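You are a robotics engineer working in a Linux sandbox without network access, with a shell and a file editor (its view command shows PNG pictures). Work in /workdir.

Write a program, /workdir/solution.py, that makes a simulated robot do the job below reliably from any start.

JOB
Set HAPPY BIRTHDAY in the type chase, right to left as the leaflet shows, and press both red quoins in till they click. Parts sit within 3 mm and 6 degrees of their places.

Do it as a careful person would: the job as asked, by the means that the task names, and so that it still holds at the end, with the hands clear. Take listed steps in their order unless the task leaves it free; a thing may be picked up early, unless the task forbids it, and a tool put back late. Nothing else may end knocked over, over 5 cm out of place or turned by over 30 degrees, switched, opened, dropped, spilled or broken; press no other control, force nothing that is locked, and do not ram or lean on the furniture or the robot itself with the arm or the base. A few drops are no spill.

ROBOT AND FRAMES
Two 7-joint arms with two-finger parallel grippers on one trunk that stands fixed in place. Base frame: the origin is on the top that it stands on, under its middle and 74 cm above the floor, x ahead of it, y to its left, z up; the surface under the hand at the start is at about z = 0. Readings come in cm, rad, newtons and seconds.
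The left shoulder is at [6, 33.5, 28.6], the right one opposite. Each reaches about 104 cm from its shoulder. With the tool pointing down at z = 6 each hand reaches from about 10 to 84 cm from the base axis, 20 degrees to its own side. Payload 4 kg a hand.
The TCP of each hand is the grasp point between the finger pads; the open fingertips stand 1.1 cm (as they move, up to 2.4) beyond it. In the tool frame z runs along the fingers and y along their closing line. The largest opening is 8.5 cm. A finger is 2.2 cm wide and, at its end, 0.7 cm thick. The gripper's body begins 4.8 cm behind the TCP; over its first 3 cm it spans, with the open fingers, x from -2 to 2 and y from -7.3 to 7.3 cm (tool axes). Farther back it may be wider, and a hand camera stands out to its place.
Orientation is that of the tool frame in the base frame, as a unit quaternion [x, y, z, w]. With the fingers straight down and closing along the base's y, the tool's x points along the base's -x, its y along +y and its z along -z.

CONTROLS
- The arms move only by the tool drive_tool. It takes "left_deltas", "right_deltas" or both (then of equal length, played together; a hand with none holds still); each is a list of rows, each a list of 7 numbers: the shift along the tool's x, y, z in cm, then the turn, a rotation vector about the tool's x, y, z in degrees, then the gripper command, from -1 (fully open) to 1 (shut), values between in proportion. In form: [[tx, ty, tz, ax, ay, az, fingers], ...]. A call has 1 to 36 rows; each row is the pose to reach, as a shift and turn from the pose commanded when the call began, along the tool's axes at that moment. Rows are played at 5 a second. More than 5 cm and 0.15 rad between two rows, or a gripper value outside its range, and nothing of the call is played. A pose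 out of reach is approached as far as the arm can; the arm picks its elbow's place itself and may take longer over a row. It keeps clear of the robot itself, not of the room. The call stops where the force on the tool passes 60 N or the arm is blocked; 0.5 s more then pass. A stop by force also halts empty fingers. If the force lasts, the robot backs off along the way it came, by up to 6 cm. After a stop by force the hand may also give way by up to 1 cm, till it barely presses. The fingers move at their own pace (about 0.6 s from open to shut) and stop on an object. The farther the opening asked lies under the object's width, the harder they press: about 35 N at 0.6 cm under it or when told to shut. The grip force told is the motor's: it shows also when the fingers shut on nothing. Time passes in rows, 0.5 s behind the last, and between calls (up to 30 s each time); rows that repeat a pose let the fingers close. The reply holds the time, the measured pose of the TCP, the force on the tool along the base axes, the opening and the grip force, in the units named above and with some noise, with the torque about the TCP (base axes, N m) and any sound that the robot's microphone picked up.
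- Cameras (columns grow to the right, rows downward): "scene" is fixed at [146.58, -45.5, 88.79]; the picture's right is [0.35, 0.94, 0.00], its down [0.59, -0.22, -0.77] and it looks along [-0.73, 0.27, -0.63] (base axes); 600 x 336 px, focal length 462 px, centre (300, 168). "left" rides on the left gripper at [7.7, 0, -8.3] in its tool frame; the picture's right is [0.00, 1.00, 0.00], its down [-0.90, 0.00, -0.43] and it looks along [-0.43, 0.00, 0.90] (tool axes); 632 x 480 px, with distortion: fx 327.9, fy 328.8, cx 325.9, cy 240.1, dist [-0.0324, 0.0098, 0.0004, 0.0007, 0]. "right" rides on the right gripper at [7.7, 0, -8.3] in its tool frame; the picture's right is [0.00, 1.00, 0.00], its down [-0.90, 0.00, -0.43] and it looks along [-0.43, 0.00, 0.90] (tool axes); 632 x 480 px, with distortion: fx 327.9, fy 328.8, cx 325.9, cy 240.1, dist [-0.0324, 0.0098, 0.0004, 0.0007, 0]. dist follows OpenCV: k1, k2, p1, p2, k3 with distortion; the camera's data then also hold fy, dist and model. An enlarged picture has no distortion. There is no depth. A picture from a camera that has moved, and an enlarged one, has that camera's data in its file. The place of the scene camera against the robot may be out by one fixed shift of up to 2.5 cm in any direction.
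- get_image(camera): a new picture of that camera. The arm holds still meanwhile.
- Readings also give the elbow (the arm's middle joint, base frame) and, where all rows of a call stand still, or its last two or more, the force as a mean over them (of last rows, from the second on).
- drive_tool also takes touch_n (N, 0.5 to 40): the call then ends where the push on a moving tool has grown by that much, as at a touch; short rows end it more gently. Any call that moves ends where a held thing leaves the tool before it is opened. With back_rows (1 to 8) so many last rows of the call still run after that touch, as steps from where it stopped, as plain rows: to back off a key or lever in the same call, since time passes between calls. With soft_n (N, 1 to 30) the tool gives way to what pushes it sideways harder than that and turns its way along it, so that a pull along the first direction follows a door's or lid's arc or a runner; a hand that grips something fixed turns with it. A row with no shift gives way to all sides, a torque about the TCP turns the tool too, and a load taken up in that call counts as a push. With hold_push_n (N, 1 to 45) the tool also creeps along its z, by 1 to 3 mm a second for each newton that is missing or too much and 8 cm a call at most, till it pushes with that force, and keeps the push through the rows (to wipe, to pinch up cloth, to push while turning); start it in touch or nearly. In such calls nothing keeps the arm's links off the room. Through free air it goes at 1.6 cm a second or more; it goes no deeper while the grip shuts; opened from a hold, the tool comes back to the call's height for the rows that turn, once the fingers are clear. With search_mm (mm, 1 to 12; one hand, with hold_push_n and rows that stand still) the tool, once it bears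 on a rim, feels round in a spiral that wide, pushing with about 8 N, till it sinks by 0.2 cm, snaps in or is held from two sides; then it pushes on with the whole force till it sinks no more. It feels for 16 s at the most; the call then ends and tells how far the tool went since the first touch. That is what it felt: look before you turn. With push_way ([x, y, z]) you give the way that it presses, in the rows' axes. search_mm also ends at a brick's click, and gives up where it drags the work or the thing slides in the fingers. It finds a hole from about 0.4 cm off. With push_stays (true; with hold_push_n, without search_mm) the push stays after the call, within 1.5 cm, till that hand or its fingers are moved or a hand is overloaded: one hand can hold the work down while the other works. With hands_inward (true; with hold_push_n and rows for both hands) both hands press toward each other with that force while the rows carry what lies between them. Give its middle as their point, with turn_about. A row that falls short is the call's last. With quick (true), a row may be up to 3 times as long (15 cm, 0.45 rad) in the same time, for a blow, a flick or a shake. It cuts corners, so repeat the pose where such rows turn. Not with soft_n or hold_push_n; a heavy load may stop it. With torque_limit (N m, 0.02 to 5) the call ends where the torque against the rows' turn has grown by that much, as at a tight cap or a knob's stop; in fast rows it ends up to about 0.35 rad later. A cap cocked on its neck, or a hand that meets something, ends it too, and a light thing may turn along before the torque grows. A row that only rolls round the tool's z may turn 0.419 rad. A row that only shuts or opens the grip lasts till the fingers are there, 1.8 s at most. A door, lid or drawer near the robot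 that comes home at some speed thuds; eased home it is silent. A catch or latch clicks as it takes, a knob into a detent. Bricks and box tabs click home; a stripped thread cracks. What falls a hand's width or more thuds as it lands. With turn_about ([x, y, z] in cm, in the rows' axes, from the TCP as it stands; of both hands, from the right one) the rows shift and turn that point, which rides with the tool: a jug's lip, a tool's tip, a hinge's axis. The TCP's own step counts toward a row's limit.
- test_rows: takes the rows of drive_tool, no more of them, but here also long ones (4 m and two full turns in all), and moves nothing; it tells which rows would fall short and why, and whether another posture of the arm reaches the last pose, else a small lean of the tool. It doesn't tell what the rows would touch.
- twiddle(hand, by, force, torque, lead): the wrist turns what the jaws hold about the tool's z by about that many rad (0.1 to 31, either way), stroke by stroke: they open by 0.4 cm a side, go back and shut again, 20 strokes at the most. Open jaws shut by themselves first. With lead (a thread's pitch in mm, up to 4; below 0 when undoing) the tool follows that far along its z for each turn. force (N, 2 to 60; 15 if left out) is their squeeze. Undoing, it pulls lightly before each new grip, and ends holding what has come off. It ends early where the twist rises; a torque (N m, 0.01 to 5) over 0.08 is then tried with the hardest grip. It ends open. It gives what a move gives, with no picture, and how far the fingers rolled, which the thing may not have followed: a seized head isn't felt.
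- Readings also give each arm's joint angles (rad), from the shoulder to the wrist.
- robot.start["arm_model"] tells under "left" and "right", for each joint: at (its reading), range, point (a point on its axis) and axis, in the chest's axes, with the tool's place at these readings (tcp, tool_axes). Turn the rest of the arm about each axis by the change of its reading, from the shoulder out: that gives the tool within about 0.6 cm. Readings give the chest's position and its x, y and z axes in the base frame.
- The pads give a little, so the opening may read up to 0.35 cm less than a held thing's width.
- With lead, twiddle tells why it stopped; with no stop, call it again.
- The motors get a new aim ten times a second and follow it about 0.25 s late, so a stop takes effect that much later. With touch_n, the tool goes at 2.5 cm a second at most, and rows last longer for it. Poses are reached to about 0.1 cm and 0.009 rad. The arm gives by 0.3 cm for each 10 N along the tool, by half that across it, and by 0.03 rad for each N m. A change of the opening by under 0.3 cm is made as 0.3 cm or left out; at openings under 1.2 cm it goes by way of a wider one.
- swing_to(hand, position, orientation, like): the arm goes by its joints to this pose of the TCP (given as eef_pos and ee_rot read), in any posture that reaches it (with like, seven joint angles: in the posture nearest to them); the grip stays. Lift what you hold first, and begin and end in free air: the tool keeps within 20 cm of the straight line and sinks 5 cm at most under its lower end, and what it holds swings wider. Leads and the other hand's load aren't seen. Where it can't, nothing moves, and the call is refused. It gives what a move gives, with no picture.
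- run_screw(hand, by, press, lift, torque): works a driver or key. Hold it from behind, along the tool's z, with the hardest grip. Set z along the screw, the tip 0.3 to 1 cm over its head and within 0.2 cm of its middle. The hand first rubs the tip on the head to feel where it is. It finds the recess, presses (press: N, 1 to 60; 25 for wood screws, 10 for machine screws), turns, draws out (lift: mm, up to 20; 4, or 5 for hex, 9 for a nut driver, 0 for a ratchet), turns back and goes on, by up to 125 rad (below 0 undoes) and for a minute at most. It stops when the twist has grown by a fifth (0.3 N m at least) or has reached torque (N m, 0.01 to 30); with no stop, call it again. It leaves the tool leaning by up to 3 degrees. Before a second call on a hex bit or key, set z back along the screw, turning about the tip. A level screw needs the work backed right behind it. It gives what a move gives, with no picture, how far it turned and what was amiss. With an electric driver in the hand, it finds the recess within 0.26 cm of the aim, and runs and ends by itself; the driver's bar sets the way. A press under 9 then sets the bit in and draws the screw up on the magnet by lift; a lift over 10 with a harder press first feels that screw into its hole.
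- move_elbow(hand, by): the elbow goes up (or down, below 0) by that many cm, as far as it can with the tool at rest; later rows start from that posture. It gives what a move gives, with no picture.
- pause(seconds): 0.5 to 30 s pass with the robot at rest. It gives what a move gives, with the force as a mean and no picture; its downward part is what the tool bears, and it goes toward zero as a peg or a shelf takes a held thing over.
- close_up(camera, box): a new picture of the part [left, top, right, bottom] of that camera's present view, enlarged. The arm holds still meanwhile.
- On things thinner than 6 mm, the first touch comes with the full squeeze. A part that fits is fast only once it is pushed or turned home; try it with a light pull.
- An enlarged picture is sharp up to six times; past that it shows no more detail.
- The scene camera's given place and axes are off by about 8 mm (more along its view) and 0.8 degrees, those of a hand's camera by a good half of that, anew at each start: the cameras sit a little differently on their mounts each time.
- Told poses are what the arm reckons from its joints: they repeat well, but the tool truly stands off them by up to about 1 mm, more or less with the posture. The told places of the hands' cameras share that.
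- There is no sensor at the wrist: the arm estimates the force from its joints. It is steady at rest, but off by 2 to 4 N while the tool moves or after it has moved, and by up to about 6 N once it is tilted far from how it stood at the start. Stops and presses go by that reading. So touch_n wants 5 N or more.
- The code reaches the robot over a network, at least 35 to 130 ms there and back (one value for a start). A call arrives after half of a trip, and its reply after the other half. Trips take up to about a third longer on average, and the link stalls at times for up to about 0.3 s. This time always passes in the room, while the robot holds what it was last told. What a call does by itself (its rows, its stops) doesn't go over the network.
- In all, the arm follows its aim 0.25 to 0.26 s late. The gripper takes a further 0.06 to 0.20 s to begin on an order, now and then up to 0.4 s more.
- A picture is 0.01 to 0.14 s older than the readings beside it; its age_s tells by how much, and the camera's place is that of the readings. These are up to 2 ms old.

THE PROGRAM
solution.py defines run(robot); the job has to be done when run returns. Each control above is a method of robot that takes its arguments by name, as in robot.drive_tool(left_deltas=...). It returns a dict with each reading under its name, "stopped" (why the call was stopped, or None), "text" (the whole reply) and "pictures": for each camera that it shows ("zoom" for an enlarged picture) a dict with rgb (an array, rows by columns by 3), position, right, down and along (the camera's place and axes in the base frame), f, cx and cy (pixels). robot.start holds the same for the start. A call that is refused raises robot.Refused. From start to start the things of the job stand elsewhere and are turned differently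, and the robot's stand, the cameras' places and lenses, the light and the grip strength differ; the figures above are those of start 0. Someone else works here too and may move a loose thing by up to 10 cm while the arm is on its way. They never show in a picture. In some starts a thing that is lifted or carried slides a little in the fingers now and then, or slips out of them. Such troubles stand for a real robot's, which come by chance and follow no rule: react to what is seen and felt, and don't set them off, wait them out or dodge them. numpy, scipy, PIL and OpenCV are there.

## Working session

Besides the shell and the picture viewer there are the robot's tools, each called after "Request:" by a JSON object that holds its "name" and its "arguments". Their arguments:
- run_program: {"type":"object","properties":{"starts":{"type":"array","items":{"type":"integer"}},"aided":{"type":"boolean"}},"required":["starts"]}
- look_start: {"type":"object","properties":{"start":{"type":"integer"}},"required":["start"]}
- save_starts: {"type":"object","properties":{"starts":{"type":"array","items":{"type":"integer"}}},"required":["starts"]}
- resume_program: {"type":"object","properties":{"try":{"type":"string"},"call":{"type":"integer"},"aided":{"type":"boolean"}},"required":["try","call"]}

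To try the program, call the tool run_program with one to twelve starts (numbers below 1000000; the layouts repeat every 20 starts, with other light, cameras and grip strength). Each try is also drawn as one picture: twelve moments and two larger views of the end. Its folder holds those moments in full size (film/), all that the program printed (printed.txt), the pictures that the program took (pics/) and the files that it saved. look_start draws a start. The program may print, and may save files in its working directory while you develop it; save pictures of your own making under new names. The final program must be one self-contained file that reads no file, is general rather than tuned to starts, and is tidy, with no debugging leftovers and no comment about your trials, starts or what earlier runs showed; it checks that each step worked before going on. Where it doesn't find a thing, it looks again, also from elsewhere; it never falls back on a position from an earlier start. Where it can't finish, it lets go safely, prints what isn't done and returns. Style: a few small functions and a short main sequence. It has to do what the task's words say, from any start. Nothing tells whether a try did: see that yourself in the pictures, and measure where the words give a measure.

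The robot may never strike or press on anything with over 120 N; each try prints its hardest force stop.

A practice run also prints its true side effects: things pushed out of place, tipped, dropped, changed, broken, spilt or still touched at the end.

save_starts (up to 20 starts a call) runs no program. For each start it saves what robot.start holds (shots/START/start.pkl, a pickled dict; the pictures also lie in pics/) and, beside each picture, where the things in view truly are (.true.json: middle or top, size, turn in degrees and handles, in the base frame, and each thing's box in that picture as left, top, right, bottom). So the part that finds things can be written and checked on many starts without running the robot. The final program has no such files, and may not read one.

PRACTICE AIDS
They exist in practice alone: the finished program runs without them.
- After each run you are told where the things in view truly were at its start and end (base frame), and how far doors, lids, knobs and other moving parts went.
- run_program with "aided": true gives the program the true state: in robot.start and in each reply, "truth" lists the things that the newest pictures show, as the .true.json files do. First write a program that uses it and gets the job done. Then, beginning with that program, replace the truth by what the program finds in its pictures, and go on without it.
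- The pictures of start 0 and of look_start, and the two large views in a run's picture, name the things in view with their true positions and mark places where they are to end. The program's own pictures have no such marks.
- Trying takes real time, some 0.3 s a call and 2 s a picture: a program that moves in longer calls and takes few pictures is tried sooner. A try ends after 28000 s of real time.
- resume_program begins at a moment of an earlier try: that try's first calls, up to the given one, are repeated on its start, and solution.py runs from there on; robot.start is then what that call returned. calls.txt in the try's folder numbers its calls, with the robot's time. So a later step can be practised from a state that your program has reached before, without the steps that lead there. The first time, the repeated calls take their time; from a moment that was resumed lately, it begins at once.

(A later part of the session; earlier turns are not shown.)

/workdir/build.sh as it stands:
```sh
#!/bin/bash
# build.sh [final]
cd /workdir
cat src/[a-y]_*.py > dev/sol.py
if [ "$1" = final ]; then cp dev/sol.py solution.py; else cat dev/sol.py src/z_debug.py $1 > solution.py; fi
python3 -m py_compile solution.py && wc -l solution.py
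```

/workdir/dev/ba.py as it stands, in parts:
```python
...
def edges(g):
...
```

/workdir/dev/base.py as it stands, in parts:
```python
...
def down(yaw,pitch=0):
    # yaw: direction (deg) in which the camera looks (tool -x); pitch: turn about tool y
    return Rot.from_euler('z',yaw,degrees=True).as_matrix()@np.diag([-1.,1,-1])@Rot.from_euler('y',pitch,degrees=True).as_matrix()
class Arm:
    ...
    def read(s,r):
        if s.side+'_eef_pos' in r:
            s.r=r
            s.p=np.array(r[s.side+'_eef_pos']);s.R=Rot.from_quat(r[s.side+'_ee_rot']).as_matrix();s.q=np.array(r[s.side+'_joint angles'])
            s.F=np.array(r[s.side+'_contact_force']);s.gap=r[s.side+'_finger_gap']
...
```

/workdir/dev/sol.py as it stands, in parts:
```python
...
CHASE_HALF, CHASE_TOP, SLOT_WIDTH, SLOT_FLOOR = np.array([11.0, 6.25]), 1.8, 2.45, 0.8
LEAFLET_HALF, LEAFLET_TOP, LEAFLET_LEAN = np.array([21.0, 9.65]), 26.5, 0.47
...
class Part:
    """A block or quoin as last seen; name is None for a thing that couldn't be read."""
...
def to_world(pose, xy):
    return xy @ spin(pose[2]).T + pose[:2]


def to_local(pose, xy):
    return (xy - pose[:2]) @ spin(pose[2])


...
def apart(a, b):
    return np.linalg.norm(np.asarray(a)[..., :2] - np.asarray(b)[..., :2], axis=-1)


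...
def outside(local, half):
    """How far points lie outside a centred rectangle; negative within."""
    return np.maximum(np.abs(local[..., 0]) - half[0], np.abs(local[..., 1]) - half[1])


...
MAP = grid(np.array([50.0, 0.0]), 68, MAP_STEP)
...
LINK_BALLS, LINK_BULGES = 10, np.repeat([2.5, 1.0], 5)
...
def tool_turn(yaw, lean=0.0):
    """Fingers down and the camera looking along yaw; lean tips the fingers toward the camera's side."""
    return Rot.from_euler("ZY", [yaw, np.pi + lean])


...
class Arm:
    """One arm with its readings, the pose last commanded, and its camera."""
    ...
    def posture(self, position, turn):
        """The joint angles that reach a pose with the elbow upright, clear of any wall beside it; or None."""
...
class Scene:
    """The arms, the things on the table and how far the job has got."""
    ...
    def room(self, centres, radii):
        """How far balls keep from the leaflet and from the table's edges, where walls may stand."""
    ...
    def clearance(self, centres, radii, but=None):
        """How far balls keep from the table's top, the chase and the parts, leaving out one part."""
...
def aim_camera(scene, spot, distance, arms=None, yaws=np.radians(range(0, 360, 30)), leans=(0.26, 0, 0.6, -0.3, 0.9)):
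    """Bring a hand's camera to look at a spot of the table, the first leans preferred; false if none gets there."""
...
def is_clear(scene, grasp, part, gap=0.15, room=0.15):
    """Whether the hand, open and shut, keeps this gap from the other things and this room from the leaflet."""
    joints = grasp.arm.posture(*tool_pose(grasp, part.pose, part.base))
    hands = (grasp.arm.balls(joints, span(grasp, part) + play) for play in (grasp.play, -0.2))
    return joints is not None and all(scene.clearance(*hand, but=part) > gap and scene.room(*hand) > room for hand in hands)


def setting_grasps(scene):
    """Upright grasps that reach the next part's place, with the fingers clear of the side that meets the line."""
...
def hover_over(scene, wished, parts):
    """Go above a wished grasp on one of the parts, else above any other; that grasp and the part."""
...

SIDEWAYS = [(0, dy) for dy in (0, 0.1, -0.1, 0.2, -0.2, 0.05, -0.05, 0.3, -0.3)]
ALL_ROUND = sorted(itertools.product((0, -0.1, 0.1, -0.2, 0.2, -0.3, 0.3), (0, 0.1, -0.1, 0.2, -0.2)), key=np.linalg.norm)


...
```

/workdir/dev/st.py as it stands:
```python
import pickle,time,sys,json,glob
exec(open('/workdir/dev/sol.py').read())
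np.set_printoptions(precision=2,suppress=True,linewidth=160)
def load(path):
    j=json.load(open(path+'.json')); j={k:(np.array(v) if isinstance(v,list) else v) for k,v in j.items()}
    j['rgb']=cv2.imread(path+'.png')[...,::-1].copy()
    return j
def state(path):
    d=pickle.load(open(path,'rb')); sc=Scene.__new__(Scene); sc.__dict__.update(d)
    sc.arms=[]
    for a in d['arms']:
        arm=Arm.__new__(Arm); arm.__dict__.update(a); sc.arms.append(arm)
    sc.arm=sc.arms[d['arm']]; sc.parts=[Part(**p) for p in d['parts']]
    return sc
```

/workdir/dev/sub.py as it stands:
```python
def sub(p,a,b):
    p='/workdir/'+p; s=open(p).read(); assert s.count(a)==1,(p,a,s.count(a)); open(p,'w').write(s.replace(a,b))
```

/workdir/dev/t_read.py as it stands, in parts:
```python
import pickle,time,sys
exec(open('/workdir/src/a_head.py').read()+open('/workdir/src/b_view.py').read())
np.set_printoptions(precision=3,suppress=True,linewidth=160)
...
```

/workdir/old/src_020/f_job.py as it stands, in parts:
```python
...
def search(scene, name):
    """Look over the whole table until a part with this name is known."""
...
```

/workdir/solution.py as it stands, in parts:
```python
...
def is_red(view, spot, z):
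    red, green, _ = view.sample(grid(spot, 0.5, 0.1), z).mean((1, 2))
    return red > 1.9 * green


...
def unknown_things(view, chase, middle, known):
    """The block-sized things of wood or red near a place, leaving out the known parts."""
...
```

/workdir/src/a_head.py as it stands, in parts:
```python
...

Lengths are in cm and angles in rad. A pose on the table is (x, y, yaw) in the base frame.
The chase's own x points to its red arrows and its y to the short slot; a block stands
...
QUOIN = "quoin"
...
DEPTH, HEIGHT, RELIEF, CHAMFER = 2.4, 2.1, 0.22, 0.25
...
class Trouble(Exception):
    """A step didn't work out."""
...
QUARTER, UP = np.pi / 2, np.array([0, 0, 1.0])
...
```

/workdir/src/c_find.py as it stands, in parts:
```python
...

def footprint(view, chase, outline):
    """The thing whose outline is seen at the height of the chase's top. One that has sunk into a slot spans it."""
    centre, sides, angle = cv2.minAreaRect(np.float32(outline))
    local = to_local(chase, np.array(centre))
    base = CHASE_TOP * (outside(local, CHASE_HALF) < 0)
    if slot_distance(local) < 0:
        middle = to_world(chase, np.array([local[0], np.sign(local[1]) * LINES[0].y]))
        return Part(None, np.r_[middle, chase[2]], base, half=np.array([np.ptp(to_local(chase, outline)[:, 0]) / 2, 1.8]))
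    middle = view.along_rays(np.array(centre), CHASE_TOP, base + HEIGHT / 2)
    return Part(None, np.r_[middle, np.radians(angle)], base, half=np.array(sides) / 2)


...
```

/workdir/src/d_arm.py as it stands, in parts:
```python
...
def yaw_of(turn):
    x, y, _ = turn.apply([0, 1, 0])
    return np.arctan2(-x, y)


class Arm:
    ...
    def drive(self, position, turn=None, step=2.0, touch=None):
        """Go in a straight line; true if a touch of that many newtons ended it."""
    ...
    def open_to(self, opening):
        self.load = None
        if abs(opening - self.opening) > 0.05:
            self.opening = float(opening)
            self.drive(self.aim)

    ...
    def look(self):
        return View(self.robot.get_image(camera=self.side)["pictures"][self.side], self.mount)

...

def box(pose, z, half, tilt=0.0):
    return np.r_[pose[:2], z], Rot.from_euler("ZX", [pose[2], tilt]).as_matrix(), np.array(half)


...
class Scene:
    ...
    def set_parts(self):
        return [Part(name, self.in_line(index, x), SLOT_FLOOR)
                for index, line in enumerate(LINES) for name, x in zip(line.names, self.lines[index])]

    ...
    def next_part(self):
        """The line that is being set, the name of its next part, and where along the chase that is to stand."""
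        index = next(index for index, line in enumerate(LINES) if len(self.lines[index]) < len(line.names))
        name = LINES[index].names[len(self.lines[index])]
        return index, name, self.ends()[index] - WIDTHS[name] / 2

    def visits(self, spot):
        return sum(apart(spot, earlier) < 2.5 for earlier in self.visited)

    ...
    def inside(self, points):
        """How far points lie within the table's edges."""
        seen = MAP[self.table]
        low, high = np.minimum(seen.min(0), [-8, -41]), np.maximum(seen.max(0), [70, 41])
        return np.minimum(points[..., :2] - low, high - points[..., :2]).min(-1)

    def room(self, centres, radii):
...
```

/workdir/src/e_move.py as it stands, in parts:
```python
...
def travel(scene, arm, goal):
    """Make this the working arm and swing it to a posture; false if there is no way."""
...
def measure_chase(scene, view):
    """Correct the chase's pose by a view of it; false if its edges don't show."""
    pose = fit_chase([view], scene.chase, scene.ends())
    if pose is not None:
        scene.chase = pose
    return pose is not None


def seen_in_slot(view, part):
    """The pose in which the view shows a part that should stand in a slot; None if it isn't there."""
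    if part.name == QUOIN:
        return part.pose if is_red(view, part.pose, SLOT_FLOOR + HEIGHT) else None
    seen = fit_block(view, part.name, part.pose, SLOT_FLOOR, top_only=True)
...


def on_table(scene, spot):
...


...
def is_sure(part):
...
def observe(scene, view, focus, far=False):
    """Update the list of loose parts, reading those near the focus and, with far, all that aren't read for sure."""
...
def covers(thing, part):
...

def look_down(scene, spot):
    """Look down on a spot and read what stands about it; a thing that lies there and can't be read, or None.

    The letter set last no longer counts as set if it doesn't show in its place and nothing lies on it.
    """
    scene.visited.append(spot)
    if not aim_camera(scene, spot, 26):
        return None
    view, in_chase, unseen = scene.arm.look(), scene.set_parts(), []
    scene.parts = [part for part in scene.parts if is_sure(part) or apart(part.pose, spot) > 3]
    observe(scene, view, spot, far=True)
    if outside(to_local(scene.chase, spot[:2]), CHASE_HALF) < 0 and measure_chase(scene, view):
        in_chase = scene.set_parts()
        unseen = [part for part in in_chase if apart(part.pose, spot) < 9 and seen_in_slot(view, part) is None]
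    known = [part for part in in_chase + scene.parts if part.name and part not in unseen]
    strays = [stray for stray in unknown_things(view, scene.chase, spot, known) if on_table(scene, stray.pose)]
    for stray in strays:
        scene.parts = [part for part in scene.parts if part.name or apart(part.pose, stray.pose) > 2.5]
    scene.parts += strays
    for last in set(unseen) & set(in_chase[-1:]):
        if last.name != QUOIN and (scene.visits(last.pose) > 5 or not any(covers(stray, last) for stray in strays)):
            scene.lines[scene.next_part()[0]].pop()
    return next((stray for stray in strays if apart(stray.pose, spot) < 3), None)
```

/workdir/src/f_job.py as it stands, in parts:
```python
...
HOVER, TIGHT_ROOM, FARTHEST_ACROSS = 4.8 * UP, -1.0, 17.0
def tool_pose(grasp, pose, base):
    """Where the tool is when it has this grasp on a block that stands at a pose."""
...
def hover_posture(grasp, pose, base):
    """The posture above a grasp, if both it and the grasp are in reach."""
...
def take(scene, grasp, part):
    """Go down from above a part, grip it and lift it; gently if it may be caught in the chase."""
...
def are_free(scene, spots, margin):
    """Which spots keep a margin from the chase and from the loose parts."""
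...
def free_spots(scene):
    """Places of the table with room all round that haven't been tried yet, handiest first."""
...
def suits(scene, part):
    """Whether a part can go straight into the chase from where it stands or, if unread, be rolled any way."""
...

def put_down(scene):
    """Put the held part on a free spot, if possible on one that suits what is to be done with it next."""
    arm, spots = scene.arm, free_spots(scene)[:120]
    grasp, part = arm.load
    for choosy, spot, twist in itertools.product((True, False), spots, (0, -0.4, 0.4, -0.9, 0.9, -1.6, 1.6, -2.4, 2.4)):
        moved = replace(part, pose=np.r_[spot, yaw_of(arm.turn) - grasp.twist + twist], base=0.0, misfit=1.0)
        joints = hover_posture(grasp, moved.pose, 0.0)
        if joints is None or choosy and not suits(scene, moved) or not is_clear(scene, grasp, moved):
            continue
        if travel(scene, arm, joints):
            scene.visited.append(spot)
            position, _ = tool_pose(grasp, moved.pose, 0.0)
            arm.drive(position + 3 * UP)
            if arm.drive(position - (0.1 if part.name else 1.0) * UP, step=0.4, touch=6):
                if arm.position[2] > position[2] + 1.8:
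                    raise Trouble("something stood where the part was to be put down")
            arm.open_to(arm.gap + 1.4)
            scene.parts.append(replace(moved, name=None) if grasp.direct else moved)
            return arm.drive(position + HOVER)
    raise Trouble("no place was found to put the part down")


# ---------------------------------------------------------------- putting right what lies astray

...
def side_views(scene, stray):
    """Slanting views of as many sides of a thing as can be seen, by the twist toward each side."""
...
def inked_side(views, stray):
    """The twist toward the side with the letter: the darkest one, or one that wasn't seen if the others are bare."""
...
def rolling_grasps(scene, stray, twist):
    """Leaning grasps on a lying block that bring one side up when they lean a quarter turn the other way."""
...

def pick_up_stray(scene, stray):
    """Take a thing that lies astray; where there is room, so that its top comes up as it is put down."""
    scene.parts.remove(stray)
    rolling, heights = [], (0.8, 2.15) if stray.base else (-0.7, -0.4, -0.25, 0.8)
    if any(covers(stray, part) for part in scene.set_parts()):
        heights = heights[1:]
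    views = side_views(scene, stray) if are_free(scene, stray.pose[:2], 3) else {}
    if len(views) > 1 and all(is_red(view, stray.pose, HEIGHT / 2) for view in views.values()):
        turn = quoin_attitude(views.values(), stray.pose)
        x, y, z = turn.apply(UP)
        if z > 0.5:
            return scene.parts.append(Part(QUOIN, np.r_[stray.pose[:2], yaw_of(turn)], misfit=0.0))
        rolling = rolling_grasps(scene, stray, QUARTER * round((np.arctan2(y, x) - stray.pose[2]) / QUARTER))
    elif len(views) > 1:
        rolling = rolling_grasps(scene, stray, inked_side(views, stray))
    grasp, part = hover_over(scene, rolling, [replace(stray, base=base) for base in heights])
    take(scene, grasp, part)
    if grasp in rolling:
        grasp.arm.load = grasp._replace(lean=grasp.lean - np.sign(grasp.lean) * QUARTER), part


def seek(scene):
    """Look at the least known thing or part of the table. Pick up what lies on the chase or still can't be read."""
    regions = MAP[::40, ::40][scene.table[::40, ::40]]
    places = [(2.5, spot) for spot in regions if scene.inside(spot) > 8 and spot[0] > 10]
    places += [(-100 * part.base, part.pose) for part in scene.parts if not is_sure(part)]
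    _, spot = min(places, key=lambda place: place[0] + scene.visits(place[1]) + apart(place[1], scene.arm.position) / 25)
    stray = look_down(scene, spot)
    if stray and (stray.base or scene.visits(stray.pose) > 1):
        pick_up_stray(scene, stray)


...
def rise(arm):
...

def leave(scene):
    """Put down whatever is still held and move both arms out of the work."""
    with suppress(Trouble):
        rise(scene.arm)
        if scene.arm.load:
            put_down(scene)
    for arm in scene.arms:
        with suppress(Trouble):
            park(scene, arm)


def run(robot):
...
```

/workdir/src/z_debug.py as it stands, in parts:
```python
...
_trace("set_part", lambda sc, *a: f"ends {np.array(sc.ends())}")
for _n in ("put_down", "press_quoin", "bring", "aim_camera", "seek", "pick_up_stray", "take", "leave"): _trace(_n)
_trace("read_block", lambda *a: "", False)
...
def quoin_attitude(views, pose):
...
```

```bash
cd /workdir && cat > dev/lay.py <<'EOF'
exec(open('/workdir/dev/st.py').read())
import re
def things(n):
    T=[]
    for f in glob.glob(f'/workdir/shots/{n}/pics/*.true.json'):
        j=json.load(open(f)); j=j['things'] if isinstance(j,dict) else j
        for t in j:
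            c=t.get('centre',t.get('middle'))
            if not any(apart(c,u[1])<.3 for u in T): T.append((t['name'],np.array(c),np.radians(t['yaw'])))
    return T
def survey_of(n):
    f=[f for f in glob.glob('/workdir/runs/02[56]_start*/log.txt') if int(re.search(r'start(\d+)',f).group(1))%20==n][0]
    l=[l for l in open(f) if '< survey' in l][0]
    return [np.array(x.split(),float) for x in re.findall(r'\[([^\]]*)\]',l)[1:5]]
class Fake:
    def __init__(s,n): s.start=pickle.load(open(f'/workdir/shots/{n}/start.pkl','rb'))
def scene_of(n):
    sc=Scene(Fake(n)); ch,lf,lo,hi=survey_of(n); sc.chase,sc.leaflet=ch,lf
    sc.table=((MAP>=lo)&(MAP<=hi)).all(-1)&(outside(to_local(lf,MAP),LEAFLET_HALF)>0)&(outside(to_local(ch,MAP),CHASE_HALF)>0)
    for a in sc.arms: sc.table&=apart(MAP,a.shoulder)>8
    sc.table&=apart(MAP,[0,0])>9
    return sc
if __name__=='__main__' and sys.argv[0].endswith('lay.py'):
    ims=[np.full((700,800,3),255,np.uint8) for _ in range(2)]
    P=lambda p:(int(400-p[1]*6),int(640-p[0]*6))
    stats=[]
    for n in range(20):
        ch,lf,lo,hi=survey_of(n); im=ims[int(abs(np.sin(ch[2]))>.5)]; m=np.array([1,-1 if n==19 else 1])
        for pose,half,col in ((ch,CHASE_HALF,(90,90,90)),(lf,LEAFLET_HALF,(200,150,0))):
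            cv2.polylines(im,[np.array([P(to_world(pose,half*s)*m) for s in ([1,1],[1,-1],[-1,-1],[-1,1])])],True,col)
        T=[t for t in things(n) if 'leaf' not in t[0]]
        for name,c,yaw in T: cv2.circle(im,P(c[:2]*m),4,(0,0,255) if 'quoin' in name else (0,130,0),-1)
        C=np.array([t[1][:2] for t in T]); D=apart(C[:,None],C[None])+99*np.eye(len(C))
        print(n,len(T),'pair',D.min().round(1),'chase',outside(to_local(ch,C),CHASE_HALF).min().round(1),'leaf',outside(to_local(lf,C),LEAFLET_HALF).min().round(1),'base',min(apart(C,s).min() for s in ([6,33],[6,-33])).round(1), 'mid',apart(C,[0,0]).min().round(1),'far',np.minimum(apart(C,[6,33]),apart(C,[6,-33])).max().round(1))
    for im in ims:
        for s in ([6,33],[6,-33],[0,0]): cv2.circle(im,P(s),40,(0,0,0))
    cv2.imwrite('/workdir/view/a.png',np.hstack(ims))
EOF
python3 dev/lay.py
```

```text
0 15 pair 7.1 chase 1.6 leaf 5.6 base 33.8 mid 17.3 far 90.4
1 15 pair 6.3 chase 2.2 leaf 7.0 base 27.2 mid 28.1 far 84.3
2 15 pair 4.7 chase 1.0 leaf 7.5 base 22.2 mid 21.4 far 93.8
3 15 pair 5.5 chase 2.3 leaf 5.7 base 21.5 mid 19.8 far 84.6
4 15 pair 4.9 chase 3.7 leaf 6.1 base 9.3 mid 12.2 far 41.5
5 15 pair 5.2 chase 2.3 leaf 7.8 base 15.7 mid 17.4 far 46.0
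6 15 pair 5.9 chase 1.3 leaf 6.8 base 29.0 mid 22.4 far 85.6
7 15 pair 4.8 chase 1.0 leaf 5.7 base 31.4 mid 19.7 far 84.2
8 15 pair 4.9 chase 2.9 leaf 5.1 base 30.5 mid 20.3 far 88.9
9 15 pair 4.8 chase 2.8 leaf 8.1 base 22.6 mid 22.8 far 84.6
10 15 pair 6.4 chase 2.5 leaf 5.8 base 24.7 mid 21.9 far 83.5
11 15 pair 5.4 chase 1.6 leaf 3.9 base 11.8 mid 13.2 far 36.4
12 15 pair 6.4 chase 1.0 leaf 7.2 base 30.6 mid 23.1 far 83.9
13 15 pair 5.9 chase 1.9 leaf 6.6 base 15.9 mid 11.0 far 47.5
14 15 pair 4.9 chase 2.4 leaf 5.7 base 37.0 mid 31.3 far 84.0
15 15 pair 5.3 chase 1.4 leaf 3.0 base 25.5 mid 25.1 far 82.2
16 15 pair 6.1 chase 1.7 leaf 5.4 base 8.8 mid 19.1 far 44.3
17 15 pair 5.4 chase 2.6 leaf 5.0 base 23.8 mid 27.4 far 83.8
18 15 pair 6.1 chase 2.2 leaf 4.5 base 22.2 mid 19.9 far 86.5
19 16 pair 5.2 chase 3.1 leaf 5.1 base 37.5 mid 27.8 far 78.8
```

View /workdir/view/a.png

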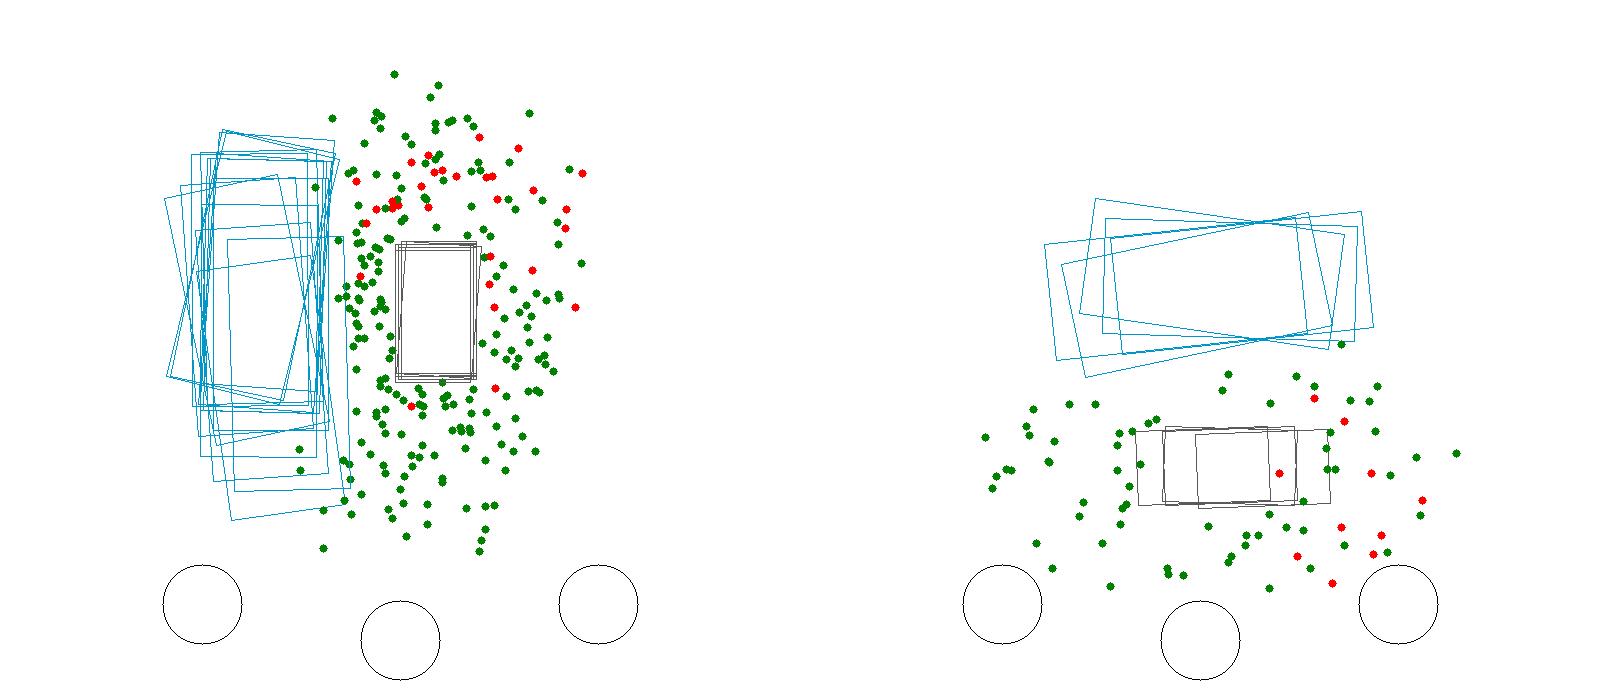

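```bash
cd /workdir && cat > dev/feas.py <<'EOF'
exec(open('/workdir/dev/lay.py').read())
def fake_swing(arm,joints):
    arm.joints=joints; arm.parked=False; return True
Arm.swing=fake_swing; Arm.open_to=lambda s,o:None
def reset(sc):
    for arm in sc.arms:
        side=np.sign(arm.shoulder[1]); arm.joints=arm.posture(np.array([38,28*side,44]),tool_turn(0.4*side)); arm.parked=True; arm.gap=3.5
    sc.tried=[]
def test(sc,spot,yaw,rng):
    reset(sc); part=Part("H",np.r_[spot,yaw]); sc.parts=[part]
    try:
        g,_=hover_over(sc,setting_grasps(sc),[part]); c='.' if g.direct else 'f'
        if not is_clear(sc,g,part): c='t'
    except Trouble: c='X'
    reset(sc)
    if not aim_camera(sc,spot,26): c={'X':'#'}.get(c,'c')
    return c
for n in map(int,sys.argv[1:]):
    sc=scene_of(n); rng=np.random.default_rng(n); print('layout',n,sc.chase,sc.leaflet)
    B=abs(np.sin(sc.chase[2]))>.5
    xs=range(56,2,-3) if B else range(104,4,-3); ys=range(51,-55,-3) if B else range(39,-40,-3)
    for x in xs:
        row=''
        for y in ys:
            p=np.array([x,y],float); l=to_local(sc.chase,p)
            if outside(l,CHASE_HALF)<1.2: c='='
            elif outside(to_local(sc.leaflet,p),LEAFLET_HALF)<1.5: c='L'
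            elif min(apart(p,a.shoulder) for a in sc.arms)<8.5 or apart(p,[0,0])<9: c='O'
            elif np.linalg.norm(l/[50,32])>1: c=' '
            else: c=test(sc,p,rng.uniform(-3.14,3.14),rng)
            row+=c+' '
        print(f'{x:4d} {row}',flush=True)
    print('    ',ys[0],'...',ys[-1])
EOF
(timeout 560 python3 dev/feas.py 3 > /tmp/f3.txt 2>&1 & timeout 560 python3 dev/feas.py 11 > /tmp/f11.txt 2>&1; wait); cat /tmp/f3.txt /tmp/f11.txt
```

```text
layout 3 [55. -6.  0.] [46.   18.5   0.03]
 104                           X X X X f                   
 101                       X X X f f f f f f               
  98                     t f f f f f f f f f f             
  95                   f f f f f f f f f f f f f           
  92                 f f f f f f f f f f f f f f f         
  89                 f f f f f f f f f f f f f f f         
  86               f f f f f f f f f f f f f f f f f       
  83               f f f f f f f f f f f f f f f f f       
  80             c f f f f f f f f f f f f f f f f f f     
  77             c f f f f f f f f f f f f f f . . . .     
  74             f f . . f f f f f f f . . . . . . . .     
  71           c f f t t . . f f . . . . . . . . . . . .   
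  68       L L L L L L L L . . f f f . . . . . . . . . .   
  65       L L L L L L L L . . = = = = = . . . . . . . .   
  62       L L L L L L L L . . = = = = = . . . . . . . .   
  59       L L L L L L L L . . = = = = = . . . . . . . .   
  56         L L L L L L L . . = = = = = . . . . . . . .   
  53         L L L L L L L . . = = = = = . . . . . . . .   
  50         L L L L L L L . . = = = = = . . . . . . . .   
  47         L L L L L L L . . = = = = = . . . . . . . .   
  44         L L L L L L L . . = = = = = . . . . . . . .   
  41         L L L L L L L f . . . . . . . . . . . . . .   
  38         L L L L L L L . . . . . . . . . . . . . . .   
  35         L L L L L L L . . . . . . . . . . . . . .     
  32         L L L L L L L . . . . . . . . . . . f f f     
  29         L L L L L L L . . . . . . . . . f f f f f     
  26         L L L L L L L . . . . . . . . f f f f f       
  23               f t f f . . . . . . . . f f f f f       
  20                 f f f . . . . . . . . f f f f         
  17                   . . . . . . . . . . f f f           
  14     O             . . . . . . . . . . f f f     O     
  11 O O O O O           . . . . . . . . . f f   O O O O O 
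   8 O O O O O               O O O . . . .       O O O O O 
   5 O O O O O             O O O O O             O O O O O 
     39 ... -39
layout 11 [29.   -5.    4.68] [57.5   0.5   4.92]
  56                     L L L L L L L L L L L L L L L f f .                 
  53                 f f L L L L L L L L L L L L L L L f . . . .             
  50             . . f f L L L L L L L L L L L L L f f . f . . . .           
  47           . . . . f L L L L L L L L L f f . . . . . . . . . . . .       
  44         . . . . . . f L L L f . . . . . . . . . . . . . . . . . . .     
  41         . . . . . . . . . . . . . . . . . . . . . . . . . . . . . .     
  38       . . . . . . . . . . . . . f . . . . . . . . . . . . . . . . . .   
  35       . . . . . . . . . . . . = = = = = = = = f . . . . . . . . . . .   
  32       . f f f f f . . . . . . = = = = = = = = . . . f f f f . . . . . . 
  29       f f f f f f f f . . . . = = = = = = = = f f f f f f f f f f . . . 
  26       f f f f f f f f f . . . = = = = = = = = f f f f f f f f f f f f . 
  23       f f f f f f f f f . . . = = = = = = = = f f f f f f f f f f f f f 
  20       f f f f f f f f f . . . . . . . . . . . f f f f f f f f f f f f   
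  17         f f f f f f f f . . . . . . . . . . . f f f f f f f f f f f f   
  14           f O f f f f f . . . . . . . . . . . f f f f f O f f f f f     
  11         O O O O O f f f . . . . . . . . . . . f f f O O O O O f f       
   8         O O O O O f f f . . . . O O O . . . . f f f O O O O O f         
   5         O O O O O f f f . . . O O O O O . . . f f f O O O O O           
     51 ... -54
```

```bash
cd /workdir && (timeout 570 python3 dev/feas.py 9 2 > /tmp/f3.txt 2>&1 & timeout 570 python3 dev/feas.py 19 4 > /tmp/f11.txt 2>&1; wait); cat /tmp/f3.txt /tmp/f11.txt
```

```text
layout 9 [55. -6.  0.] [42.   21.5   0.14]
 104                           X X X X f                   
 101                       X X X f f f f f f               
  98                     t f f f f f f f f f f             
  95                   f f f f f f f f f f f f f           
  92                 f f f f f f f f f f f f f f f         
  89                 f f f f f f f f f f f f f f f         
  86               f f f f f f f f f f f f f f f f f       
  83               f f f f f f f f f f f f f f f f f       
  80             f f f f f f f f f f f f f f f f f f f     
  77             f f f f f f f f f f f f f f f f . . .     
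  74             . . . . f f f f f f f . . . . . . . .     
  71           . . . . . . . f f f . . . . . . . . . . .   
  68           f f f . . . . . f f f . . . . . . . . . f   
  65           X t L L . . . . = = = = = . . . . . . . .   
  62     L L L L L L L . . . . = = = = = . . . . . . . .   
  59     L L L L L L L f . . . = = = = = . . . . . . . .   
  56     L L L L L L L f . . . = = = = = . . . . . . . .   
  53     L L L L L L L L . . . = = = = = . . . . . . . .   
  50     L L L L L L L L . . . = = = = = . . . . . . . .   
  47     L L L L L L L L . . . = = = = = . . . . . . . .   
  44     L L L L L L L L . . . = = = = = . . . . . . . .   
  41       L L L L L L L f . . . . . . . . . . . . . . .   
  38       L L L L L L L f . . . . . . . . . . . . . . .   
  35       L L L L L L L f . . . . . . . . . . . . . .     
  32       L L L L L L L L . . . . . . . . . . . . f f     
  29       L L L L L L L L . . . . . . . . . f f f f f     
  26       L L L L L L L L . . . . . . . . f f f f f       
  23       L L L L L L L L . . . . . . . . f f f f f       
  20         L L L L t f f . . . . . . . . f f f f         
  17                   f f . . . . . . . . f f f           
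  14     O             . . . . . . . . . . f f f     O     
  11 O O O O O           . . . . . . . . . f f   O O O O O 
   8 O O O O O               O O O . . . .       O O O O O 
   5 O O O O O             O O O O O             O O O O O 
     39 ... -39
layout 2 [54.5 -6.   0. ] [62.   24.5  -0.24]
 104                             X X X                     
 101                         f X f f f f f                 
  98                     f f f f f f f f f f f             
  95                   f f f f f f f f f f f f f           
  92                 t f f f f f f f f f f f f f f         
  89                 X f f f f f f f f f f f f f f         
  86       L       X X t f f f f f f f f f f f f f f       
  83       L L L L L X X t f f f f f f f f f f f f f       
  80       L L L L L L L L f f f f f f f f f f f f f f     
  77       L L L L L L L f f f f f f f f f f f . . . .     
  74     L L L L L L L L f f f f f f f . . . . . . . .     
  71     L L L L L L L L . . . f f . . . . . . . . . . f   
  68     L L L L L L L L . . . . . . f . . . . . . . . .   
  65     L L L L L L L f . . . = = = = = . . . . . . . .   
  62     L L L L L L L . . . . = = = = = . . . . . . . .   
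  59   L L L L L L L L . . . . = = = = = . . . . . . . .   
  56   L L L L L L L L . . . . = = = = = . . . . . . . .   
  53   L L L L L L L f . . . . = = = = = . . . . . . . .   
  50   L L L L L L L f . . . . = = = = = . . . . . . . .   
  47 L L L L L L L L . . . . . = = = = = . . . . . . . .   
  44 L L L L L L L L . . . . . = = = = = . . . . . . . .   
  41     L L L L L f . . . . . . f f . . . . . . . . . .   
  38           X L f . . . . . . . . . . . . . . . . . .   
  35             . . . . . . . . . . . . . . . . . . .     
  32             . . . . . . . . . . . . . . . . . f f     
  29             f . . . . . . . . . . . . . f f f f f     
  26               f . . . . . . . . . . . f f f f f       
  23               f . . . . . . . . . . . f f f f f       
  20                 . . . . . . . . . . . f f f f         
  17                 . . . . . . . . . . . f f f f         
  14     O             . . . . . . . . . . f f f     O     
  11 O O O O O           . . . . . . . . . f f   O O O O O 
   8 O O O O O               O O O . . . .       O O O O O 
   5 O O O O O             O O O O O .           O O O O O 
     39 ... -39
layout 19 [55.    6.5   3.14] [ 60.   -25.     3.14]
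 104                   f X X X                             
 101               f f f f f f X t X                       
  98             f f f f f f f f f f f                     
  95           f f f f f f f f f f f f f                   
  92         f f f f f f f f f f f f f f f                 
  89         f f f f f f f f f f f f f f f                 
  86       f f f f f f f f f f f f f f f f X               
  83       f f f f f f f f f f f f f f f t X               
  80     f f f f f f f f f f f f f f f f L L L L L L L L   
  77     . . . f f f f f f f f f f f f f L L L L L L L L   
  74   . . . . . . . . . f f f f f f f . L L L L L L L L   
  71   . . . . . . . . . . . f f . . . . L L L L L L L L   
  68   . . . . . . . . f . f . f . . . . L L L L L L L L   
  65   . . . . . . . f = = = = = . . . . L L L L L L L L   
  62   . . . . . . . . = = = = = . . . . L L L L L L L L   
  59   . . . . . . . f = = = = = . . . . L L L L L L L L   
  56   . . . . . . . f = = = = = . . . . L L L L L L L L   
  53   . . . . . . . . = = = = = . . . . L L L L L L L L   
  50   . . . . . . . f = = = = = . . . . L L L L L L L L   
  47   . . . . . . . f = = = = = . . . . L L L L L L L L   
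  44   . . . . . . . . = = = = = . . . . L L L L L L L L   
  41   . . . . . . . . . . . . . . . . . L L L L L L L L   
  38   . . . . . . . . . . . . . . . . . L L L L L L L L   
  35     . . . . . . . . . . . . . . . . . f X             
  32     f f f . . . . . . . . . . . . . . . .             
  29     f f f f f . . . . . . . . . . . . .               
  26       f f f f f . . . . . . . . . . . f               
  23       f f f f f . . . . . . . . . . . f               
  20         f f f f . . . . . . . . . . .                 
  17         f f f f . . . . . . . . . .                   
  14     O     f f f . . . . . . . . .               O     
  11 O O O O O   f f . . . . . . . .             O O O O O 
   8 O O O O O       . . . . O O O               O O O O O 
   5 O O O O O             O O O O O             O O O O O 
     39 ... -39
layout 4 [ 28.5  -10.5    4.75] [60.   -5.    4.68]
  56                         L L L L L L L L L L L L L L L f f .             
  53                       t L L L L L L L L L L L L L L L f . . . .         
  50                   . . f L L L L L L L L L L L L L L L f . . . . . .     
  47                 . . f . . . . . . . . . . . . . . . . . . . . . . . .   
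  44               . . . . . . . . . . . . . . . . . . . . . . . . . . . . . 
  41             . . . . . . . . . . . . . . . . . . . . . . . . . . . . . . 
  38           . . . . . . . . . . . . . . . . . . . . . . . . . . . . . . . 
  35           . . . . . . . . . . . f = = = = = = = = . . . . . . . . . . . 
  32           f f f . . . . . . . . f = = = = = = = = . . f f f . . . . . . 
  29         f f f f f f f . . . . . f = = = = = = = = f f f f f f f f . . . 
  26         f f f f f f f f . . . . . = = = = = = = = f f f f f f f f f f . 
  23         f f f f f f f f . . . . . = = = = = = = = f f f f f f f f f f . 
  20           f f f f f f f . . . . . . . f f f . f f f f f f f f f f f f f 
  17           f f f f f f f . . . . . . . . . . . f f f f f f f f f f f f f 
  14             O f f f f f . . . . . . . . . . . f f f f f O f f f f f f f 
  11         O O O O O f f f . . . . . . . . . . . f f f O O O O O f f f f   
   8         O O O O O f f f . . . . O O O . . . . f f f O O O O O f f       
   5         O O O O O f f f . . . O O O O O . . . f f f O O O O O f         
     51 ... -54
```

```bash
cd /workdir && python3 - <<'EOF'
exec(open('dev/sub.py').read())
# ---- head
sub('src/a_head.py', '''Lengths are in cm and angles in rad.''', '''The hand cameras find the chase and the leaflet, and read each block by fitting a drawing of it to the
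picture. A block is taken upright, felt into its slot and slid up to the line; one that can't be taken
that way is first moved to a free spot, and one that has fallen over is rolled back onto its foot.

Lengths are in cm and angles in rad.''')

# ---- arm
sub('src/d_arm.py', '''        seen = MAP[self.table]
        low, high = np.minimum(seen.min(0), [-8, -41]), np.maximum(seen.max(0), [70, 41])
        return np.minimum(points[..., :2] - low, high - points[..., :2]).min(-1)
''', '''        known = np.concatenate([MAP[self.table], ROOM_FOR_THE_ARMS])
        return np.minimum(points[..., :2] - known.min(0), known.max(0) - points[..., :2]).min(-1)
''')
sub('src/d_arm.py', '''def box(pose, z, half, tilt=0.0):''', '''ROOM_FOR_THE_ARMS = [(-8, -41), (70, 41)]


def box(pose, z, half, tilt=0.0):''')
sub('src/d_arm.py', '''        """How far points lie within the table's edges."""''', '''        """How far points lie within the table's edges, which at least take in the room that the arms stand in."""''')

# ---- look_down
old = open('src/e_move.py').read()
i = old.index('def look_down(scene, spot):')
open('src/e_move.py', 'w').write(old[:i] + '''def check_lines(scene, view, spot):
    """The parts that are set, and those of them that a view of a spot on the chase should show but doesn't."""
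    on_chase = outside(to_local(scene.chase, spot[:2]), CHASE_HALF) < 0 and measure_chase(scene, view)
    parts = scene.set_parts()
    near = [part for part in parts if on_chase and apart(part.pose, spot) < 9]
    return parts, [part for part in near if seen_in_slot(view, part) is None]


def note_strays(scene, view, spot, known):
    """List the things about a spot that are none of the known parts, in place of what was unread there."""
    strays = [stray for stray in unknown_things(view, scene.chase, spot, known) if on_table(scene, stray.pose)]
    for stray in strays:
        scene.parts = [part for part in scene.parts if part.name or apart(part.pose, stray.pose) > 2.5]
    scene.parts += strays
    return strays


def look_down(scene, spot):
    """Look down on a spot and read what stands about it; a thing that lies there and can't be read, or None.

    The letter set last no longer counts as set if it doesn't show in its place and nothing lies on it.
    """
    scene.visited.append(spot)
    if not aim_camera(scene, spot, 26):
        return None
    view = scene.arm.look()
    scene.parts = [part for part in scene.parts if is_sure(part) or apart(part.pose, spot) > 3]
    observe(scene, view, spot, far=True)
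    in_chase, unseen = check_lines(scene, view, spot)
    known = [part for part in in_chase + scene.parts if part.name and part not in unseen]
    strays = note_strays(scene, view, spot, known)
    for last in set(unseen) & set(in_chase[-1:]):
        if last.name != QUOIN and (scene.visits(last.pose) > 5 or not any(covers(stray, last) for stray in strays)):
            scene.lines[scene.next_part()[0]].pop()
    return next((stray for stray in strays if apart(stray.pose, spot) < 3), None)
''')

# ---- put_down
old = open('src/f_job.py').read()
i, j = old.index('def put_down(scene):'), old.index('# ---------------------------------------------------------------- putting right')
open('src/f_job.py', 'w').write(old[:i] + '''def carry_to_free_spot(scene):
    """Carry the held part above a free spot, if possible one that suits what comes next; the part as it will stand."""
    arm, spots = scene.arm, free_spots(scene)[:120]
    grasp, part = arm.load
    twists = (0, -0.4, 0.4, -0.9, 0.9, -1.6, 1.6, -2.4, 2.4)
    for choosy, spot, twist in itertools.product((True, False), spots, twists):
        moved = replace(part, pose=np.r_[spot, yaw_of(arm.turn) - grasp.twist + twist], base=0.0, misfit=1.0)
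        joints = hover_posture(grasp, moved.pose, 0.0)
        fits = joints is not None and (not choosy or suits(scene, moved)) and is_clear(scene, grasp, moved)
        if fits and travel(scene, arm, joints):
            scene.visited.append(spot)
            return moved
    raise Trouble("no place was found to put the part down")


def put_down(scene):
    """Put the held part on the table. One that was on its way into the chase has to be read again."""
    arm, (grasp, _) = scene.arm, scene.arm.load
    part = carry_to_free_spot(scene)
    position, _ = tool_pose(grasp, part.pose, 0.0)
    arm.drive(position + 3 * UP)
    touched = arm.drive(position - (0.1 if part.name else 1.0) * UP, step=0.4, touch=6)
    if touched and arm.position[2] > position[2] + 1.8:
        raise Trouble("something stood where the part was to be put down")
    arm.open_to(arm.gap + 1.4)
    scene.parts.append(replace(part, name=None) if grasp.direct else part)
    arm.drive(position + HOVER)


''' + old[j:])

# ---- pick_up_stray
old = open('src/f_job.py').read()
i, j = old.index('def pick_up_stray(scene, stray):'), old.index('def seek(scene):')
open('src/f_job.py', 'w').write(old[:i] + '''def take_stray(scene, stray, rolling=()):
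    """Take a thing as low down as the fingers get; by a rolling grasp, its top comes up as it is put down."""
    bases = (0.8, 2.15) if stray.base else (-0.7, -0.4, -0.25, 0.8)
    if any(covers(stray, part) for part in scene.set_parts()):
        bases = bases[1:]
    grasp, part = hover_over(scene, rolling, [replace(stray, base=base) for base in bases])
    take(scene, grasp, part)
    if grasp in rolling:
        grasp.arm.load = grasp._replace(lean=grasp.lean - np.sign(grasp.lean) * QUARTER), part


def right_quoin(scene, stray, views):
    """List a quoin as ready if it stands on its foot, else take it to be rolled."""
    turn = quoin_attitude(views, stray.pose)
    x, y, z = turn.apply(UP)
    if z > 0.5:
        scene.parts.append(Part(QUOIN, np.r_[stray.pose[:2], yaw_of(turn)], misfit=0.0))
    else:
        twist = QUARTER * round((np.arctan2(y, x) - stray.pose[2]) / QUARTER)
        take_stray(scene, stray, rolling_grasps(scene, stray, twist))


def put_right(scene, stray):
    """Roll a thing that lies astray toward its foot or, where it lies too close for that, take it out into the open."""
    scene.parts.remove(stray)
    views = side_views(scene, stray) if are_free(scene, stray.pose[:2], 3) else {}
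    if len(views) < 2:
        take_stray(scene, stray)
    elif all(is_red(view, stray.pose, HEIGHT / 2) for view in views.values()):
        right_quoin(scene, stray, views.values())
    else:
        take_stray(scene, stray, rolling_grasps(scene, stray, inked_side(views, stray)))


''' + old[j:])
sub('src/f_job.py', "        pick_up_stray(scene, stray)", "        put_right(scene, stray)")
sub('src/z_debug.py', '"pick_up_stray"', '"put_right", "take_stray"')

# ---- leave
sub('src/f_job.py', '''    with suppress(Trouble):
        rise(scene.arm)
        if scene.arm.load:
            put_down(scene)
    for arm in scene.arms:
''', '''    with suppress(Trouble):
        rise(scene.arm)
        if scene.arm.load:
            put_down(scene)
    with suppress(Trouble):
        if scene.arm.load:
            let_go(scene.arm)
    for arm in scene.arms:
''')
sub('src/f_job.py', '''def leave(scene):''', '''def let_go(arm):
    """Lower the held part onto whatever is under it."""
    arm.drive(np.r_[arm.aim[:2], 2.0], step=0.4, touch=6)
    arm.open_to(arm.gap + 1.4)
    rise(arm)


def leave(scene):''')
EOF
./build.sh final; python3 -m pyflakes solution.py; python3 -m pycodestyle --max-line-length=120 solution.py | head -50; awk 'length>120{print FILENAME":"FNR": "length}' src/[a-f]*.py
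```

```text
1275 solution.py
src/c_find.py:33: 122
src/d_arm.py:135: 122
src/f_job.py:35: 124
src/f_job.py:169: 128
src/f_job.py:225: 121
src/f_job.py:234: 122
python3.13: No module named pyflakes
python3.13: No module named pycodestyle
```

```bash
cd /workdir && sed -i 's/\bright_quoin\b/recover_quoin/g; s/\bput_right\b/recover/g' src/f_job.py src/z_debug.py && python3 - <<'EOF'
exec(open('dev/sub.py').read())
sub('src/c_find.py', '''def footprint(view, chase, outline):''', '''def footprint(view, chase, outline):''') if 0 else None
for f,n in (('src/c_find.py',33),('src/d_arm.py',135),('src/f_job.py',35),('src/f_job.py',169),('src/f_job.py',225),('src/f_job.py',234)):
    print(f,n,open(f).read().split('\n')[n-1])
EOF
awk 'length>120{print FILENAME":"FNR": "$0}' src/[a-f]*.py
```

```text
src/c_find.py 33         return Part(None, np.r_[middle, chase[2]], base, half=np.array([np.ptp(to_local(chase, outline)[:, 0]) / 2, 1.8]))
src/d_arm.py 135         links = [a + (b - a) * part for a, b in zip(points, points[1:3]) for part in np.linspace(0.2, 1, LINK_BALLS // 2)]
src/f_job.py 35     return joints is not None and all(scene.clearance(*hand, but=part) > gap and scene.room(*hand) > room for hand in hands)
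src/f_job.py 169         if any(aim_camera(scene, stray.pose, 22, yaws=[yaw], leans=[lean]) for yaw, lean in ((way + np.pi, -0.45), (way, 1.0))):
src/f_job.py 225     _, spot = min(places, key=lambda place: place[0] + scene.visits(place[1]) + apart(place[1], scene.arm.position) / 25)
src/f_job.py 234 ALL_ROUND = sorted(itertools.product((0, -0.1, 0.1, -0.2, 0.2, -0.3, 0.3), (0, 0.1, -0.1, 0.2, -0.2)), key=np.linalg.norm)
src/c_find.py:33:         return Part(None, np.r_[middle, chase[2]], base, half=np.array([np.ptp(to_local(chase, outline)[:, 0]) / 2, 1.8]))
src/d_arm.py:135:         links = [a + (b - a) * part for a, b in zip(points, points[1:3]) for part in np.linspace(0.2, 1, LINK_BALLS // 2)]
src/f_job.py:35:     return joints is not None and all(scene.clearance(*hand, but=part) > gap and scene.room(*hand) > room for hand in hands)
src/f_job.py:169:         if any(aim_camera(scene, stray.pose, 22, yaws=[yaw], leans=[lean]) for yaw, lean in ((way + np.pi, -0.45), (way, 1.0))):
src/f_job.py:225:     _, spot = min(places, key=lambda place: place[0] + scene.visits(place[1]) + apart(place[1], scene.arm.position) / 25)
src/f_job.py:234: ALL_ROUND = sorted(itertools.product((0, -0.1, 0.1, -0.2, 0.2, -0.3, 0.3), (0, 0.1, -0.1, 0.2, -0.2)), key=np.linalg.norm)
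```

```bash
cd /workdir && python3 - <<'EOF'
exec(open('dev/sub.py').read())
sub('src/c_find.py', '''        return Part(None, np.r_[middle, chase[2]], base, half=np.array([np.ptp(to_local(chase, outline)[:, 0]) / 2, 1.8]))
''', '''        length = np.ptp(to_local(chase, outline)[:, 0])
        return Part(None, np.r_[middle, chase[2]], base, half=np.array([length / 2, 1.8]))
''')
sub('src/d_arm.py', '''        links = [a + (b - a) * part for a, b in zip(points, points[1:3]) for part in np.linspace(0.2, 1, LINK_BALLS // 2)]
''', '''        shares = np.linspace(0.2, 1, LINK_BALLS // 2)
        links = [a + (b - a) * along for a, b in zip(points, points[1:3]) for along in shares]
''')
sub('src/f_job.py', '''    return joints is not None and all(scene.clearance(*hand, but=part) > gap and scene.room(*hand) > room for hand in hands)
''', '''    return joints is not None and all(
        scene.clearance(*hand, but=part) > gap and scene.room(*hand) > room for hand in hands)
''')
sub('src/f_job.py', '''        if any(aim_camera(scene, stray.pose, 22, yaws=[yaw], leans=[lean]) for yaw, lean in ((way + np.pi, -0.45), (way, 1.0))):
''', '''        slants = (way + np.pi, -0.45), (way, 1.0)
        if any(aim_camera(scene, stray.pose, 22, yaws=[yaw], leans=[lean]) for yaw, lean in slants):
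''')
sub('src/f_job.py', '''    _, spot = min(places, key=lambda place: place[0] + scene.visits(place[1]) + apart(place[1], scene.arm.position) / 25)
''', '''    costs = [cost + scene.visits(spot) + apart(spot, scene.arm.position) / 25 for cost, spot in places]
    _, spot = places[np.argmin(costs)]
''')
sub('src/f_job.py', '''SIDEWAYS = [(0, dy) for dy in (0, 0.1, -0.1, 0.2, -0.2, 0.05, -0.05, 0.3, -0.3)]
ALL_ROUND = sorted(itertools.product((0, -0.1, 0.1, -0.2, 0.2, -0.3, 0.3), (0, 0.1, -0.1, 0.2, -0.2)), key=np.linalg.norm)
''', '''# Nudges along and across a slot, in the order in which they are tried.
SIDEWAYS = [(0, dy) for dy in (0, 0.1, -0.1, 0.2, -0.2, 0.05, -0.05, 0.3, -0.3)]
ALL_ROUND = sorted([(dx, dy) for dx in (0, -0.1, 0.1, -0.2, 0.2, -0.3, 0.3) for _, dy in SIDEWAYS[:5]],
                   key=np.linalg.norm)
''')
EOF
cat > dev/lint.py <<'EOF'
import ast,re,collections
s=open('/workdir/dev/sol.py').read(); t=ast.parse(s)
uses=collections.Counter([n.id for n in ast.walk(t) if isinstance(n,ast.Name) and isinstance(n.ctx,ast.Load)]+[n.attr for n in ast.walk(t) if isinstance(n,ast.Attribute) and isinstance(n.ctx,ast.Load)])
for n in ast.walk(t):
    if isinstance(n,(ast.FunctionDef,ast.ClassDef)) and not uses[n.name] and not n.name.startswith('__'): print('unused',n.name)
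    if isinstance(n,ast.Name) and isinstance(n.ctx,ast.Store) and not uses[n.id] and n.id!='_': print('unused',n.id)
    if isinstance(n,ast.Attribute) and isinstance(n.ctx,ast.Store) and not uses[n.attr]: print('unused attr',n.attr)
    if isinstance(n,ast.alias) and not uses[(n.asname or n.name).split('.')[0]]: print('unused import',n.name)
    if isinstance(n,ast.FunctionDef):
        L={m.id for m in ast.walk(n) if isinstance(m,ast.Name) and isinstance(m.ctx,ast.Load)}
        for a in n.args.args:
            if a.arg not in L and a.arg!='self': print('unused arg',n.name,a.arg)
        for m in ast.walk(n):
            if isinstance(m,ast.Name) and isinstance(m.ctx,ast.Store) and m.id not in L and m.id!='_': print('unused local',n.name,m.id)
        if n.end_lineno-n.lineno>22: print('long',n.name,n.end_lineno-n.lineno+1)
for m in re.finditer(r'\n{4,}',s): print('blank lines at',s[:m.start()].count('\n')+1)
for i,l in enumerate(s.split('\n')):
    if len(l)>120 or l!=l.rstrip(): print('line',i+1)
EOF
./build.sh final; python3 dev/lint.py; for f in src/[a-f]*.py; do echo $f; head -3 $f | cat -A | cut -c1-40; tail -2 $f | cat -A | cut -c1-40; done
```

```text
1282 solution.py
blank lines at 676
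src/a_head.py
"""Set HAPPY BIRTHDAY in the type chase 
$
The hand cameras find the chase and the 
    return np.maximum(np.abs(local[..., 
$
src/b_view.py
$
# --------------------------------------
$
    return min(fits, key=lambda part: pa
$
src/c_find.py
$
def warm_spots(view):$
    """Middles of block-sized things of 
    return values if at_sides > 50 else 
$
src/d_arm.py
$
# --------------------------------------
$
        return (np.min([box_distance(cen
$
src/e_move.py
$
$
# --------------------------------------
            scene.lines[scene.next_part(
    return next((stray for stray in stra
src/f_job.py
$
$
# --------------------------------------
        print(f"Not done ({trouble}). St
    leave(scene)$
```

```bash
cd /workdir && sed -i '1d' src/e_move.py && ./build.sh final && python3 dev/lint.py; ./build.sh dev/drop.py
```

```text
1281 solution.py
1421 solution.py
```

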